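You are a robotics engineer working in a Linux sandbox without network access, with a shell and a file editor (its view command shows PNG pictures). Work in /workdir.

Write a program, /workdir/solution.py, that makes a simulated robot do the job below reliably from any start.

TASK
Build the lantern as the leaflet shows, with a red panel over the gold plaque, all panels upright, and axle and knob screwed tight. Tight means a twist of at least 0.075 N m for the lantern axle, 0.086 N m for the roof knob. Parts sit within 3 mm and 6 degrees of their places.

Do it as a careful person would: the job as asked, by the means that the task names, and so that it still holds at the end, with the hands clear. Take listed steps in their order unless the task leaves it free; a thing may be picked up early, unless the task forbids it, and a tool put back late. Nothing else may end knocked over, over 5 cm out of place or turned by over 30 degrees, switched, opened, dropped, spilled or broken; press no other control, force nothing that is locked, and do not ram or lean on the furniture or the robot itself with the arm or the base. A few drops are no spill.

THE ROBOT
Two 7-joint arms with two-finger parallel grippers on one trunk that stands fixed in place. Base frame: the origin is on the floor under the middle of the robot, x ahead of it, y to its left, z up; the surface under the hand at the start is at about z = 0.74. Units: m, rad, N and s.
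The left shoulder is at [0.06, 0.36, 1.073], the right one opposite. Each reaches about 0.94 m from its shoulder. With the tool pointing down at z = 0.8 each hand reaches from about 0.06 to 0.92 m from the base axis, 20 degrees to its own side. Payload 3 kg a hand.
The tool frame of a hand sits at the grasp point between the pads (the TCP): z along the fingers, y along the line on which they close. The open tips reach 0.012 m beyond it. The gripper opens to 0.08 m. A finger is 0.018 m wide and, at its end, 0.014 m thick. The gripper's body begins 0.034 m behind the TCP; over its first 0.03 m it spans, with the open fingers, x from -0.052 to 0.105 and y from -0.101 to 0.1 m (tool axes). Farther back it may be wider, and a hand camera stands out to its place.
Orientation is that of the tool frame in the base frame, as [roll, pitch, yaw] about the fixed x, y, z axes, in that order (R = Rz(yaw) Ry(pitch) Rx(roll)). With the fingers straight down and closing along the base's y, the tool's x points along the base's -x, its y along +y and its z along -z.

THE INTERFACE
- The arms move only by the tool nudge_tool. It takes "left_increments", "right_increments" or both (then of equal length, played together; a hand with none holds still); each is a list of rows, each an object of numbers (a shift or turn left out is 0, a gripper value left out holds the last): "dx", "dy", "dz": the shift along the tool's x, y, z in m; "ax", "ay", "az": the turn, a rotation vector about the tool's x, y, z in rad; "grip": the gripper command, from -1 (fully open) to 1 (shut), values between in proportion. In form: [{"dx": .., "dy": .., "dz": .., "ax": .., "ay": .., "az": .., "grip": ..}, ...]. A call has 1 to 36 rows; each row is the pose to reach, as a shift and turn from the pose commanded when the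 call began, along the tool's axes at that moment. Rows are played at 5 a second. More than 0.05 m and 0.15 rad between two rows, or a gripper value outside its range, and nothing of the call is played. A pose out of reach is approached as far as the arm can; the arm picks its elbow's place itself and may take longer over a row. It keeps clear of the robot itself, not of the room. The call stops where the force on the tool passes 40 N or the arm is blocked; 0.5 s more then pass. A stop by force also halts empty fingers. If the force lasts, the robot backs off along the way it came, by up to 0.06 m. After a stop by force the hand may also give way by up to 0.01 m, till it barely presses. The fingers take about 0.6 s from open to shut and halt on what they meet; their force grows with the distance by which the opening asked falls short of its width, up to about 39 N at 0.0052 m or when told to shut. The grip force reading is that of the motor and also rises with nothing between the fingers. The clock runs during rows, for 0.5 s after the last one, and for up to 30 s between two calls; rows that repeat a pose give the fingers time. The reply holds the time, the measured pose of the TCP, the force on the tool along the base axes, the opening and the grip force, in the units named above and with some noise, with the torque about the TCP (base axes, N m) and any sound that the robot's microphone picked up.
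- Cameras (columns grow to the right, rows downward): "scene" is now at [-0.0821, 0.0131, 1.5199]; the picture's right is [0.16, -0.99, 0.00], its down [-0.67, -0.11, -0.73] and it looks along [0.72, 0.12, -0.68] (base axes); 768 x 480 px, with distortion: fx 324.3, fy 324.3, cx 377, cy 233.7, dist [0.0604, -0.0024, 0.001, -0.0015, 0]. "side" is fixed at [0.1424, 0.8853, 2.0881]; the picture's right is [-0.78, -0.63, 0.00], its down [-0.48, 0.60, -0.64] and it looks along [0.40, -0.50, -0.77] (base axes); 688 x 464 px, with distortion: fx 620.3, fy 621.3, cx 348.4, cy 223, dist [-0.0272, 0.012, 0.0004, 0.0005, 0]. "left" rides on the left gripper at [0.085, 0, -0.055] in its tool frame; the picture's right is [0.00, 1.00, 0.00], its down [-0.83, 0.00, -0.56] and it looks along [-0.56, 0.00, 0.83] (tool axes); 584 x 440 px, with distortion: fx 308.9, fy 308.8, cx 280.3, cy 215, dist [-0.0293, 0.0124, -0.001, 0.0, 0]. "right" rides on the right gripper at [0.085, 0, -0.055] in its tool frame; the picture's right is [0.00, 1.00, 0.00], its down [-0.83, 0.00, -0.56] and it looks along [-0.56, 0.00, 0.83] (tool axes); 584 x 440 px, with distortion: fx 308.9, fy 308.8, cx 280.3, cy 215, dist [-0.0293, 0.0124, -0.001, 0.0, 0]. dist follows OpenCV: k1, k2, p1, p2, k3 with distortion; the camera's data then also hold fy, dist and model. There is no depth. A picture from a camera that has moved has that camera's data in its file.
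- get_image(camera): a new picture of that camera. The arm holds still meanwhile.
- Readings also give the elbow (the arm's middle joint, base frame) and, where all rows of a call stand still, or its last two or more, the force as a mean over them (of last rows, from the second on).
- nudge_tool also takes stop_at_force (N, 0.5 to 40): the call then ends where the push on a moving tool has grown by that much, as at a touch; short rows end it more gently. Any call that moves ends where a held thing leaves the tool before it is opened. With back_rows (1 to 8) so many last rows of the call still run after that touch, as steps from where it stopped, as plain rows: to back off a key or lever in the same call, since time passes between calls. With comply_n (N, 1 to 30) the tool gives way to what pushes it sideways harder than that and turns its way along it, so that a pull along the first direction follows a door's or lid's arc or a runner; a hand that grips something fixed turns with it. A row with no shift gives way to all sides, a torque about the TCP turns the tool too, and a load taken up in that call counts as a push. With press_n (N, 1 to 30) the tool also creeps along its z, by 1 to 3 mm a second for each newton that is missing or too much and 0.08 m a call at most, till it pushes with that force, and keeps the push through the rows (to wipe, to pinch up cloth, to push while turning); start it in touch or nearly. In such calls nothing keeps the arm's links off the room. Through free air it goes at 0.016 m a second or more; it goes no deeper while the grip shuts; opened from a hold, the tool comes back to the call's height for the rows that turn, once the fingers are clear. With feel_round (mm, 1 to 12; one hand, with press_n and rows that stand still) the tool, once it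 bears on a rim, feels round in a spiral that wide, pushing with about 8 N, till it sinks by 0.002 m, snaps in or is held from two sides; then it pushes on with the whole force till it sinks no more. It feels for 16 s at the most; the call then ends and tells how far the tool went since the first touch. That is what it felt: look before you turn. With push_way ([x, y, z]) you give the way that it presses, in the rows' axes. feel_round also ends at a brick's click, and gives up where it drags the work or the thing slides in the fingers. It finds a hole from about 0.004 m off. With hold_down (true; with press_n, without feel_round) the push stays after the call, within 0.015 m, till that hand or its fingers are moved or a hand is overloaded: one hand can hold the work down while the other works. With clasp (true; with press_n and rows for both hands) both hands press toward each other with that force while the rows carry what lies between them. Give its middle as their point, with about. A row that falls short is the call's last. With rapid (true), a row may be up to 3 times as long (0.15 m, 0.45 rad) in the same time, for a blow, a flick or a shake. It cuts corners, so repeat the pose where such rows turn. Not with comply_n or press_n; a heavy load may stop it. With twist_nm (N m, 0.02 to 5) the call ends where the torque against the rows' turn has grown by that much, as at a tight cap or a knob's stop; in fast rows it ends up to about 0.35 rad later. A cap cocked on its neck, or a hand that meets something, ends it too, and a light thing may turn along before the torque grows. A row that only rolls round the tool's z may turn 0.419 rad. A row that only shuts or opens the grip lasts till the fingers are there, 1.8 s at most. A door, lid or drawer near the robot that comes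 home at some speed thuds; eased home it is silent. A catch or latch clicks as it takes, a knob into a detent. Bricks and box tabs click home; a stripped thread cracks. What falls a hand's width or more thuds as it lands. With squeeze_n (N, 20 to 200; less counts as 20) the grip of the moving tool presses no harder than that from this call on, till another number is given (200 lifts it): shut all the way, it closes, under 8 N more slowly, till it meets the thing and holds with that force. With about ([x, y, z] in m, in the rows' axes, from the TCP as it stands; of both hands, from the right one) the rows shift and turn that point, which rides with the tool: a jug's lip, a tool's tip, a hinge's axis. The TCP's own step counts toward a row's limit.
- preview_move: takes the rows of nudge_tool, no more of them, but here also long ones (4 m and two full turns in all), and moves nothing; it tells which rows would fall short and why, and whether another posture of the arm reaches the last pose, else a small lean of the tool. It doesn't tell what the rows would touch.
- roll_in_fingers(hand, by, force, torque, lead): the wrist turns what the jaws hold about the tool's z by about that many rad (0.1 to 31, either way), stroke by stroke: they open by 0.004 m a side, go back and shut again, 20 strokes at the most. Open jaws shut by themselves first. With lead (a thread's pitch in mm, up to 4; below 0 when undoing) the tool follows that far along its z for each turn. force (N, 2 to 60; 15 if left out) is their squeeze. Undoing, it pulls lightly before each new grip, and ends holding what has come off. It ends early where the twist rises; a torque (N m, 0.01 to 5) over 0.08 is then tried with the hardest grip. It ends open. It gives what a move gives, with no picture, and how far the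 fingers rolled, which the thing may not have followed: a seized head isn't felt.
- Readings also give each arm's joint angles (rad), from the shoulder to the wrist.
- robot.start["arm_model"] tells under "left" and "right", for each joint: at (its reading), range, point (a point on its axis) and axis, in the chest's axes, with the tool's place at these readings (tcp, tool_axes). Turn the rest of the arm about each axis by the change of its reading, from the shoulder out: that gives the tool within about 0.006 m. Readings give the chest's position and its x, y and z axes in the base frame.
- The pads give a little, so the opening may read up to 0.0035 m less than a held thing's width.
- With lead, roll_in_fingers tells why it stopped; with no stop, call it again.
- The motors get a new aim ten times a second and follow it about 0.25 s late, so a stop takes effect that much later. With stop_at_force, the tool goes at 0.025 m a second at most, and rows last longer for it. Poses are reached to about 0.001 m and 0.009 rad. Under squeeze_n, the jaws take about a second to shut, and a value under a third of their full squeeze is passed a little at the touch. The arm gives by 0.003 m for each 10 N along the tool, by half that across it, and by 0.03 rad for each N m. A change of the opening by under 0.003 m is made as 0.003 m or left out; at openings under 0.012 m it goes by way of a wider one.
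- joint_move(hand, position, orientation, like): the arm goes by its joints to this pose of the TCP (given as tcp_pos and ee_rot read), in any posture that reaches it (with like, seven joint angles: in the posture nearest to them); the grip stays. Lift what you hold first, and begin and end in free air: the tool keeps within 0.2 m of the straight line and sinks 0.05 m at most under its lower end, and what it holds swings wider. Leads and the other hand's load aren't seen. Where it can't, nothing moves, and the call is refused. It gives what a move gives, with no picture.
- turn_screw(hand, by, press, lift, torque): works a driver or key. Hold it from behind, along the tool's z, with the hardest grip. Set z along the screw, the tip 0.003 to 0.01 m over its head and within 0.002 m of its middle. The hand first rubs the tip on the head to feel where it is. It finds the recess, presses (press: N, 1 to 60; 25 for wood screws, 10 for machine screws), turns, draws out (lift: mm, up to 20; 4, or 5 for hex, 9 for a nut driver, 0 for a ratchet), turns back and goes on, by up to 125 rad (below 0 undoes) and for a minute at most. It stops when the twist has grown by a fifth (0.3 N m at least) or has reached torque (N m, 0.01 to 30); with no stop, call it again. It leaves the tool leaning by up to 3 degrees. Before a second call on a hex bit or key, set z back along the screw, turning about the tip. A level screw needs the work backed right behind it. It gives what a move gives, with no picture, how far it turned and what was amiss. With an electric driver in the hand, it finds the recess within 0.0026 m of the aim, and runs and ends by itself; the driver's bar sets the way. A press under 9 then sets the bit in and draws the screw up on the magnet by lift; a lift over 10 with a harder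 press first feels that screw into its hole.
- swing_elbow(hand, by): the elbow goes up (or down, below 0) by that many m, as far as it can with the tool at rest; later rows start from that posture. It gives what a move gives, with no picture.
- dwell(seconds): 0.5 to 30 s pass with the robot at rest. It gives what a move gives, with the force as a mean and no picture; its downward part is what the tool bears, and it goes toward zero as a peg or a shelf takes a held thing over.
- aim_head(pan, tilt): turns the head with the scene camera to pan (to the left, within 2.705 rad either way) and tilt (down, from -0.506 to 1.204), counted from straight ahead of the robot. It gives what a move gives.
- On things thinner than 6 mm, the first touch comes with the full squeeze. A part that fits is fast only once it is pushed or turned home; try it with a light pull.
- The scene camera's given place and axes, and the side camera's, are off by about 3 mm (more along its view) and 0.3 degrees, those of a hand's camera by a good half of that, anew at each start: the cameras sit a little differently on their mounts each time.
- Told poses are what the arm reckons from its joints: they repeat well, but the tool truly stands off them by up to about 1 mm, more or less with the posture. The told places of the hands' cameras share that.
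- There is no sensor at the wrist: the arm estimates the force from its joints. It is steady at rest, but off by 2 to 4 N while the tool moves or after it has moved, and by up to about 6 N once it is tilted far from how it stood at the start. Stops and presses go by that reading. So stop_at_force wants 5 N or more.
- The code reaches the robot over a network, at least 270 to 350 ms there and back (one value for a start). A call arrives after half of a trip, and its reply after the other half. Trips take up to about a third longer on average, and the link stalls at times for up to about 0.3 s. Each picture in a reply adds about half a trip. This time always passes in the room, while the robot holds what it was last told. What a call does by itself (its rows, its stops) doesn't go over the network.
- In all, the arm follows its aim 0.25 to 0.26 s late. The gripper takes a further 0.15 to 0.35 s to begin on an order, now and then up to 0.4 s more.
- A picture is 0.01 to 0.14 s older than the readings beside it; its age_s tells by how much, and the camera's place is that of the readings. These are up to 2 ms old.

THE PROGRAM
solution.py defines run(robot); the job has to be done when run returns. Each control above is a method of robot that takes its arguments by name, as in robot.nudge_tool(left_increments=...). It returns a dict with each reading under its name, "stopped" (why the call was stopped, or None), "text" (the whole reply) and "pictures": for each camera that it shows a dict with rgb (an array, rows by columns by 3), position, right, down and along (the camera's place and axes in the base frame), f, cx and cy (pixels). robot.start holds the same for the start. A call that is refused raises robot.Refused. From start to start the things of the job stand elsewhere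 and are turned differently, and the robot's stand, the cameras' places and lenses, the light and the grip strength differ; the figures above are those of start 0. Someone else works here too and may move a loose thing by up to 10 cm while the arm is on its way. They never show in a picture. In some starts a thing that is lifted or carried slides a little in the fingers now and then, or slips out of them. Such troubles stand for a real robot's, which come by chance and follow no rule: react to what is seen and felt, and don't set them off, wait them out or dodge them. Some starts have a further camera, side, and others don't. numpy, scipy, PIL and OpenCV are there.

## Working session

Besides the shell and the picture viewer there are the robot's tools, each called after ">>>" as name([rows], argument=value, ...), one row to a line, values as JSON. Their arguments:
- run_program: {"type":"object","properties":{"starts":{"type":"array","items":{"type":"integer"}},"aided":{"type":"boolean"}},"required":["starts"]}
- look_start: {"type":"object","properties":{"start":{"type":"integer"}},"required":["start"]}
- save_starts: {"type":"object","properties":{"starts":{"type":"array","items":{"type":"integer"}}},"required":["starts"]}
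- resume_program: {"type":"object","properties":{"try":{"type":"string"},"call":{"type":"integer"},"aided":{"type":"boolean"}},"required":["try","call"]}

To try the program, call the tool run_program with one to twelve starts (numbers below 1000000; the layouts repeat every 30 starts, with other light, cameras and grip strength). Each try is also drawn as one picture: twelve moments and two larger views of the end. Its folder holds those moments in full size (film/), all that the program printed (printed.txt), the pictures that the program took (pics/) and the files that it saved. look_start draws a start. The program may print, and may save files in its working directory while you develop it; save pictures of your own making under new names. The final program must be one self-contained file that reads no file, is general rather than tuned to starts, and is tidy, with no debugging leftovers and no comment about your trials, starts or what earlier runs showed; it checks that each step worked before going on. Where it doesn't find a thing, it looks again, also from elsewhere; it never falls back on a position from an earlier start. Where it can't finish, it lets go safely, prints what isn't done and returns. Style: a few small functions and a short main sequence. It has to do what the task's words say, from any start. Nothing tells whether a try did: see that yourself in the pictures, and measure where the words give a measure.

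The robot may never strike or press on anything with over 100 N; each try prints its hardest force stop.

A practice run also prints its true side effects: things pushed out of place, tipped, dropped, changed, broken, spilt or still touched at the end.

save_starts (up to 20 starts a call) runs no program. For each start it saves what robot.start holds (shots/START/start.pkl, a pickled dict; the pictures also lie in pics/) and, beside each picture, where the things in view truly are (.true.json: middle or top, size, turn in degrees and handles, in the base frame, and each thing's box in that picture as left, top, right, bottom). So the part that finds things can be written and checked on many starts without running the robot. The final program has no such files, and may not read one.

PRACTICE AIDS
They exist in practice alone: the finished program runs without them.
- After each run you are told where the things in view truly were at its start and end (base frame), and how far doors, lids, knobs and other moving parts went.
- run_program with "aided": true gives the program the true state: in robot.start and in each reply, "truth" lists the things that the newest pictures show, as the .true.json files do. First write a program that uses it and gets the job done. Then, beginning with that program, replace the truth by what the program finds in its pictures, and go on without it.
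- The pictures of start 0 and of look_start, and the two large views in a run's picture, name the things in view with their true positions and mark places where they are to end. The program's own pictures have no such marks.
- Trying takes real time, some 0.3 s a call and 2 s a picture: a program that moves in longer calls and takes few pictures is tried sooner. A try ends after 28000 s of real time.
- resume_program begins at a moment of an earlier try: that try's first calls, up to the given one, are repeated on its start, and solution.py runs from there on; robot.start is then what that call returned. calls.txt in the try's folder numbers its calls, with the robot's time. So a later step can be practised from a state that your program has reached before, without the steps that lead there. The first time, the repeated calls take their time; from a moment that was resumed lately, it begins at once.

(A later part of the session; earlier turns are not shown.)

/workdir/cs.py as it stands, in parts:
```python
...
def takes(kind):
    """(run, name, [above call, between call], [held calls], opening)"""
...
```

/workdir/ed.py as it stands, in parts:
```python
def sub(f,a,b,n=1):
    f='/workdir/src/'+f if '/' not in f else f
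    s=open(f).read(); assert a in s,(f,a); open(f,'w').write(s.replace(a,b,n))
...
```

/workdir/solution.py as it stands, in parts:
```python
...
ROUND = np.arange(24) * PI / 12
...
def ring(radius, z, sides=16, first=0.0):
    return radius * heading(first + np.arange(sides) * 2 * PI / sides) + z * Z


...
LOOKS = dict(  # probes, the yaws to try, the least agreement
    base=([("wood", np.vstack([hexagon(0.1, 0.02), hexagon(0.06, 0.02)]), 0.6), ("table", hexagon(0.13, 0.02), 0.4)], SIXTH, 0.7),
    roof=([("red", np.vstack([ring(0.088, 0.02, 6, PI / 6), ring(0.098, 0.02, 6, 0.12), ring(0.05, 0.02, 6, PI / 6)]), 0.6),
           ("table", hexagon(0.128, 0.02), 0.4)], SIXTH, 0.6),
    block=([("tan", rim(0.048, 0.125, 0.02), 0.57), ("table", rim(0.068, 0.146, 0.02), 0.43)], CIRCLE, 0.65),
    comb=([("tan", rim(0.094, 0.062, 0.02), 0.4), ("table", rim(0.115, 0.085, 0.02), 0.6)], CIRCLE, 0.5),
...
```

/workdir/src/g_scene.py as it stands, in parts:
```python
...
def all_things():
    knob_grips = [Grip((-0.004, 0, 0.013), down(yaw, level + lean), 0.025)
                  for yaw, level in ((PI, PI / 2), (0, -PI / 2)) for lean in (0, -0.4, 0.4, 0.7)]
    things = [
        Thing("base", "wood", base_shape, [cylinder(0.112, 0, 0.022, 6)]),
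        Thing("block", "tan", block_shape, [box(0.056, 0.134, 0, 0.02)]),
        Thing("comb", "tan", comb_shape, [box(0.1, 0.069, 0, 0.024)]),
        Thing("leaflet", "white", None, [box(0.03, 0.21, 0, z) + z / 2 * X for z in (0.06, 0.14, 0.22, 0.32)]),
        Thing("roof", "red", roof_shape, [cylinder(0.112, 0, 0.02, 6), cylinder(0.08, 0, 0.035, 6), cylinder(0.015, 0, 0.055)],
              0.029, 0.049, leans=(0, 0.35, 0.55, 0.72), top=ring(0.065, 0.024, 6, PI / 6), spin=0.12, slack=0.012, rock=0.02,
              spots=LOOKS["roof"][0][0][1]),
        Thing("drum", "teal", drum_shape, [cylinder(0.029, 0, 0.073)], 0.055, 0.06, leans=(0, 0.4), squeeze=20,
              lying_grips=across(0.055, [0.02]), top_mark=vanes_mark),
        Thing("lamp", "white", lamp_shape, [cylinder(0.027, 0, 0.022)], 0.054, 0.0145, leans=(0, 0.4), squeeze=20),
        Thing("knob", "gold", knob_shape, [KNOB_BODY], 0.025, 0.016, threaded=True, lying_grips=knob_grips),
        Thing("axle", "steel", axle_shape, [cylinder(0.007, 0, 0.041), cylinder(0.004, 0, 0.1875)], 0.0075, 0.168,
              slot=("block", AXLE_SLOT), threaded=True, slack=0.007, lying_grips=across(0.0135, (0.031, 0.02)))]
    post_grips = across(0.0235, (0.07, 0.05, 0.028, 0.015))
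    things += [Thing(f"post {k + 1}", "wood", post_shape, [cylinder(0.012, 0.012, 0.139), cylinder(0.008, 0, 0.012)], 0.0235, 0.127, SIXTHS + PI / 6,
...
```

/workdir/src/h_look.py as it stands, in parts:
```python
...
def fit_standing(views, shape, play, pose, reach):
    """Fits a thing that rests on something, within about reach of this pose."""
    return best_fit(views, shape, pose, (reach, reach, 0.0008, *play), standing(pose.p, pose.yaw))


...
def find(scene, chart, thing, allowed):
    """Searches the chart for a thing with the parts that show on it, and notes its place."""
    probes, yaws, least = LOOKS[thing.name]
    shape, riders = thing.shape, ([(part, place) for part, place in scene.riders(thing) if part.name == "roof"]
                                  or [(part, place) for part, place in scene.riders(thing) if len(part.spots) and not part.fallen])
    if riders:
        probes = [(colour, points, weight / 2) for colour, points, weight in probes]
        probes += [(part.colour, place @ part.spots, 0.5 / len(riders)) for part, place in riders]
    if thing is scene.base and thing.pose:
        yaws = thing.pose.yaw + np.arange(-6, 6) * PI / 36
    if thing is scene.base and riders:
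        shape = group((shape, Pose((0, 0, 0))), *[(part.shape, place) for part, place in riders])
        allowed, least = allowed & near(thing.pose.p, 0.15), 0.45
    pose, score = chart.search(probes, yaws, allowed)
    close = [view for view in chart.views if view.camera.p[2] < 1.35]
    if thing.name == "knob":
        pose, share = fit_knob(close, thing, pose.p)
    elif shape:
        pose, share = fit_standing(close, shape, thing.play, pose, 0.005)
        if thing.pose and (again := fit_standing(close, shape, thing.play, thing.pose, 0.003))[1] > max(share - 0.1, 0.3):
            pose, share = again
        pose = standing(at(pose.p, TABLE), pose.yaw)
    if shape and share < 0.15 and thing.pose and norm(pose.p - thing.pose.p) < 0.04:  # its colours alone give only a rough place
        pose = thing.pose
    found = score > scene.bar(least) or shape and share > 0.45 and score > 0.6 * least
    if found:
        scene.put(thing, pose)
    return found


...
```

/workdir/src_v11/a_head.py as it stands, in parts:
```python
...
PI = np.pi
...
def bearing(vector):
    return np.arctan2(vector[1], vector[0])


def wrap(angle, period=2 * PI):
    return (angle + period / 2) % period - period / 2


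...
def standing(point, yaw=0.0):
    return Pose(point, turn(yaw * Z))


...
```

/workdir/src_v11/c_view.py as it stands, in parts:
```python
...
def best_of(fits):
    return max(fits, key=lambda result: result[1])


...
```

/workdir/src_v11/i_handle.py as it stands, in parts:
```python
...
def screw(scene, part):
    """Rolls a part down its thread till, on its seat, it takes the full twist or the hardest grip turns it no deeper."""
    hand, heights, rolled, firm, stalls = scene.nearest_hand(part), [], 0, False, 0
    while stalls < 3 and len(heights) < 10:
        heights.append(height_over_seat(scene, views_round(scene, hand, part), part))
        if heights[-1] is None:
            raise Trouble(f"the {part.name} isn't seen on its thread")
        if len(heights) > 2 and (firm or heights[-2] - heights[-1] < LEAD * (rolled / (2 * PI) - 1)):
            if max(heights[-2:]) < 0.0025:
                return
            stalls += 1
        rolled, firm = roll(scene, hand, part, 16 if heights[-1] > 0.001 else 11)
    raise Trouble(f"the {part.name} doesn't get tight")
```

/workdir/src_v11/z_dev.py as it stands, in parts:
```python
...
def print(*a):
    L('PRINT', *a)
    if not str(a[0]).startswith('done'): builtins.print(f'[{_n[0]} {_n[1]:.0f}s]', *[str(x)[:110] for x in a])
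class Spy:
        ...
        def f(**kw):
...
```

```bash
cd /workdir && cat > t84.py <<'E'
from cs import *
for t in takes('roof'):
    if not t['held']: continue
    run=t['run']; c,f=t['see'][-1]; v=VC(run,c); roof=all_things()['roof']
    P,s=best_of(fit_standing([v],roof.shape,roof.play,standing(f['p'],a),.002) for a in np.arange(12)*PI/36)
    g=np.degrees(wrap(bearing(v.tool.R[:,1])-P.yaw,PI/3)); 
    h=VC(run,t['held'][0][0]); Q,s2=best_of(fit_standing([h],roof.shape,(.01,.01,.05),standing(t['held'][0][1]['p'],a),.002) for a in np.arange(12)*PI/36)
    g2=np.degrees(wrap(bearing(h.tool.R[:,1])-Q.yaw,PI/3))
    print(run,c,'closing line on the roof: before %.1f (%.2f), held %.1f (%.2f)'%(g,s,g2,s2),'lean %.2f'%np.arccos(-v.tool.R[2,2]))
E
timeout 250 python -u t84.py; head -c 1500 runs/036_start233/calls.txt; grep -n roll runs/036_start233/calls.txt
```

```text
028_start90 343 closing line on the roof: before -29.7 (0.82), held 22.1 (0.85) lean 0.72
029_start106 300 closing line on the roof: before -14.7 (0.89), held -8.2 (0.94) lean 0.72
029_start109 325 closing line on the roof: before -14.8 (0.89), held -10.4 (0.93) lean 0.72
032_start162 717 closing line on the roof: before 29.6 (0.78), held -29.9 (0.80) lean 0.55
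033_start189 375 closing line on the roof: before 0.2 (0.72), held 0.4 (0.60) lean 0.00
033_start189 422 closing line on the roof: before -29.9 (0.66), held 22.2 (0.73) lean 0.00
033_start189 469 closing line on the roof: before -30.0 (0.37), held 23.4 (0.77) lean 0.02
033_start189 516 closing line on the roof: before 29.9 (0.57), held 22.7 (0.77) lean 0.02
033_start194 361 closing line on the roof: before 0.4 (0.71), held 7.6 (0.64) lean 0.01
035_start216 352 closing line on the roof: before 0.2 (0.90), held 0.2 (0.90) lean 0.55
035_start220 331 closing line on the roof: before 23.1 (0.79), held 23.1 (0.79) lean 0.35
035_start225 310 closing line on the roof: before 22.2 (0.80), held 22.2 (0.80) lean 0.55
036_start230 353 closing line on the roof: before 0.1 (0.61), held 0.1 (0.61) lean 0.00
036_start230 411 closing line on the roof: before 14.9 (0.74), held 14.9 (0.73) lean 0.01
036_start233 317 closing line on the roof: before -14.8 (0.92), held -14.8 (0.92) lean 0.55
036_start234 328 closing line on the roof: before 7.8 (0.57), held 7.8 (0.56) lean 0.01
036_start236 370 closing line on the roof: before -22.5 (0.71), held -22.5 (0.71) lean 0.35
1 1.9 s nudge_tool
2 4.5 s nudge_tool
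3 4.8 s get_image
4 5.3 s get_image
5 5.8 s get_image
6 13.6 s nudge_tool
7 16.8 s nudge_tool
8 17.2 s get_image
9 20.7 s nudge_tool
10 21.0 s get_image
11 23.1 s nudge_tool
12 30.9 s nudge_tool
13 32.8 s nudge_tool
14 33.1 s get_image
15 37.6 s nudge_tool
16 39.1 s nudge_tool
17 40.2 s nudge_tool
18 45.8 s nudge_tool
19 46.0 s get_image
20 49.4 s nudge_tool
21 49.7 s get_image
22 51.8 s nudge_tool
23 59.7 s nudge_tool
24 62.6 s nudge_tool
25 62.9 s get_image
26 67.2 s nudge_tool
27 69.0 s nudge_tool
28 70.2 s nudge_tool
29 73.6 s nudge_tool
30 78.0 s nudge_tool
31 78.3 s get_image
32 84.8 s nudge_tool
33 85.1 s get_image
34 88.6 s nudge_tool
35 88.9 s get_image
36 90.8 s nudge_tool
37 98.8 s nudge_tool
38 103.6 s nudge_tool
39 104.0 s get_image
40 108.9 s nudge_tool
41 110.3 s nudge_tool
42 111.6 s nudge_tool
43 116.0 s nudge_tool
44 122.7 s nudge_tool
45 126.5 s nudge_tool
46 130.6 s nudge_tool
47 133.8 s nudge_tool
48 137.2 s nudge_tool
49 137.5 s get_image
50 138.0 s get_image
51 138.4 s get_image
52 146.2 s nudge_tool
53 149.4 s nudge_tool
54 149.7 s get_image
55 153.5 s nudge_tool
56 153.8 s get_image
57 155.7 s nudge_tool
58 162.0 s nudge_tool
59 162.3 s get_image
60 163.8 s nudge_tool
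61 165.2 s nudge_tool
62 167.2 s nudge_tool
63 168.7 s nudge_tool
64 169.9 s nudge_tool
65 172.2 s nudge_tool
66 172.4 s get_image
67 176.2 s nudge_tool
68 176.5 s get_image
69 179.0 s nudge_tool
70 179.4 s get_image
71 183.3 s nudge_tool
72 183.6 s 75:75 255.5 s roll_in_fingers
82:82 316.6 s roll_in_fingers
374:374 1064.6 s roll_in_fingers
381:381 1146.3 s roll_in_fingers
388:388 1200.0 s roll_in_fingers
```

```bash
cd /workdir && cp -r src src_v12 && python - <<'E'
from ed import *
sub('src/g_scene.py','''              0.029, 0.049, leans=(0, 0.35, 0.55, 0.72), top=ring(0.065, 0.024, 6, PI / 6), spin=0.12, slack=0.012, rock=0.02,
              spots=LOOKS["roof"][0][0][1]),''','''              0.029, 0.049, ROUND + PI / 24, (0, 0.35, 0.55, 0.72),  # on the flats of its neck, or it would turn in the fingers
              top=ring(0.065, 0.024, 6, PI / 6), spin=0.12, slack=0.012, rock=0.02, spots=LOOKS["roof"][0][0][1]),''')
sub('src/h_look.py','''        pose = thing.pose
    found =''','''        pose = thing.pose
    if any(part.fallen for part, _ in riders):  # a roof that may sit askew doesn't tell how the lantern is turned
        pose = standing(pose.p, thing.pose.yaw)
    found =''')
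sub('src/i_handle.py','''            if max(heights[-2:]) < 0.0025:
                return
''','''            if max(heights[-2:]) < (0.004 if firm else 0.003):
                return print(f"the {part.name} is within {1000 * abs(heights[-1]):.1f} mm of its seat and",
                             "takes the full twist" if firm else "turns no deeper")
''')
E
python build.py && (timeout 250 python -u t_mock.py 0 6 20 2>&1 | tail -5); grep -n -i -E "trial|start [0-9]|debug|earlier|TODO|pickle|open\(" solution.py; python -m pyflakes solution.py 2>&1 | head
```

```text
1688 lines
the knob is within 0.0 mm of its seat and turns no deeper
6 calls 231 pics 108 sim time 815 cpu 23 drops 0 drags 1
the axle is within 0.0 mm of its seat and turns no deeper
the knob is within 0.0 mm of its seat and turns no deeper
20 calls 222 pics 105 sim time 790 cpu 22 drops 0 drags 1
515:    """The pose near one of these places at which a part's outline covers the most clues, by random trial."""
709:    def open(self, opening):
1208:    hand.open(hand.grip.opening - 0.002)
1334:    giver.open(giver.grip.opening)
1617:            hand.open(hand.opening + 0.015)
python3.13: No module named pyflakes
```

```bash
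cd /workdir && W=200 ./l 036_start230 100 135 'PRINT|> |search|fit ' | cut -c1-170 | head -30; echo; W=200 ./l 036_start233 320 350 'PRINT|> |search|knob' | cut -c1-170 | head -30; echo;  W=200 ./l 036_start236 128 175 'PRINT|> |located' | cut -c1-170 | head -30
```

```text
[103 371s] fit height_over_seat lamp [.573 -.0756 .7628] d [-.2 -.3 -1.2] [0 0 0] share .82
[103 371s] fit height_over_seat lamp [.5723 -.0759 .7664] d [-.9 -.6 -5.6] [0 0 0] share .82
[103 371s] fit height_over_seat lamp [.5735 -.0755 .7801] d [.2 -.1 .1] [0 0 0] share .45
[103 371s] fit height_over_seat lamp [.5724 -.0759 .7866] d [-.8 -.5 -2.4] [0 0 0] share .44
[103 371s] fit height_over_seat lamp [.5734 -.0752 .7983] d [.1 .2 .3] [0 0 0] share .18
[103 371s] PRINT done: lamp
[103 371s] > take drum right
[105 376s] fit st drum [.8293 -.2848 .74] d [3.1 .6 0] [0 0 0] share .23
[105 376s] fit st drum [.8223 -.2956 .74] d [-4 -10.2 0] [0 0 0] share .24
[105 376s] PRINT trouble: the drum isnt seen where it was
[105 376s] > recover
[111 388s] > survey
[124 409s] search [base] [.572 -.074 .74] yaw .91 score .95
[124 409s] fit st base [.572 -.0763 .7414] d [0 -2.3 1.4] [-1 0 1] share .92
[124 409s] fit st base [.572 -.0763 .7414] d [-1.3 -1 1.4] [-1 0 1] share .92
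[124 409s] search [roof] [.788 .194 .74] yaw .00 score .88
[124 409s] fit st roof [.7897 .1942 .7405] d [1.7 .2 .5] [0 0 13] share .66
[124 409s] fit st roof [.7896 .1942 .7406] d [-.2 .1 .6] [0 0 2] share .66
[124 409s] search [] [.576 .19 .74] yaw -.09 score .86
[124 409s] fit st block [.5743 .1921 .7402] d [-1.7 2.1 .2] [-1 0 -27] share .66
[124 409s] fit st block [.5743 .1921 .7402] d [.2 .5 .2] [0 0 0] share .67
[124 409s] search [] [.636 -.378 .74] yaw -1.75 score .68
[124 409s] fit st comb [.6299 -.377 .74] d [-6.1 1 0] [0 0 -22] share .67
[124 409s] fit st comb [.6299 -.377 .74] d [0 -.1 0] [0 0 0] share .67
[124 409s] search [leaflet] [.896 -.246 .74] yaw .00 score .84
[124 409s] search [knob] [.52 -.638 .74] yaw .00 score .95
[124 409s] > locate drum
[124 409s] > hunt drum
[127 433s] > hunt drum
[127 433s] > fit_any_way drum

[323 851s] PRINT done: roof
[323 851s] > lay_down left
[323 851s] > lay_down right
[325 859s] search [knob] [.552 .61 .74] yaw .00 score .96
[325 859s] knob [.5541 .6111 .74] [0 0 1] share .79
[325 859s] plan knob left [0 0 .016] .025 twists .06 -.03 stretch .479 .605 cost .0 1.9 lean .00 [.6362 -.0119 .942] .2s
[325 859s] > take knob left
[327 862s] fit st knob [.5541 .6111 .74] d [0 0 0] [0 0 0] share .00
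[327 862s] fit st knob [.5541 .6111 .74] d [0 0 0] [0 0 0] share .00
[327 862s] PRINT trouble: the knob isnt seen where it was
[327 862s] > recover
[333 874s] > survey
[346 895s] search [] [.636 -.014 .74] yaw -2.44 score .58
[346 895s] fit st <lambda> [.6375 -.0096 .7408] d [1.5 4.4 .8] [3 2 -4] share .36
[346 895s] fit st <lambda> [.6375 -.0096 .7408] d [1.2 2.3 .8] [3 2 -3] share .36
[346 895s] search [block] [.552 .362 .74] yaw .09 score .91
[346 895s] search [comb] [.66 -.27 .74] yaw 1.13 score .82
[346 895s] search [leaflet] [.916 -.222 .74] yaw .00 score .87
[346 895s] > locate knob
[346 895s] > hunt knob

[132 450s] PRINT trouble: the post 1 has slipped out of the fingers
[132 450s] > recover
[139 464s] > survey
[152 487s] > locate post 1
[152 487s] > hunt post 1
[159 511s] > hunt post 1
[159 511s] > fit_any_way post 1
[159 511s] located [.5236 .19 .8176] [0 0 1] axis [0 0 1]
[159 511s] > take post 2 left
[173 549s] PRINT done: post in socket 1
[173 549s] > take post 3 left
```

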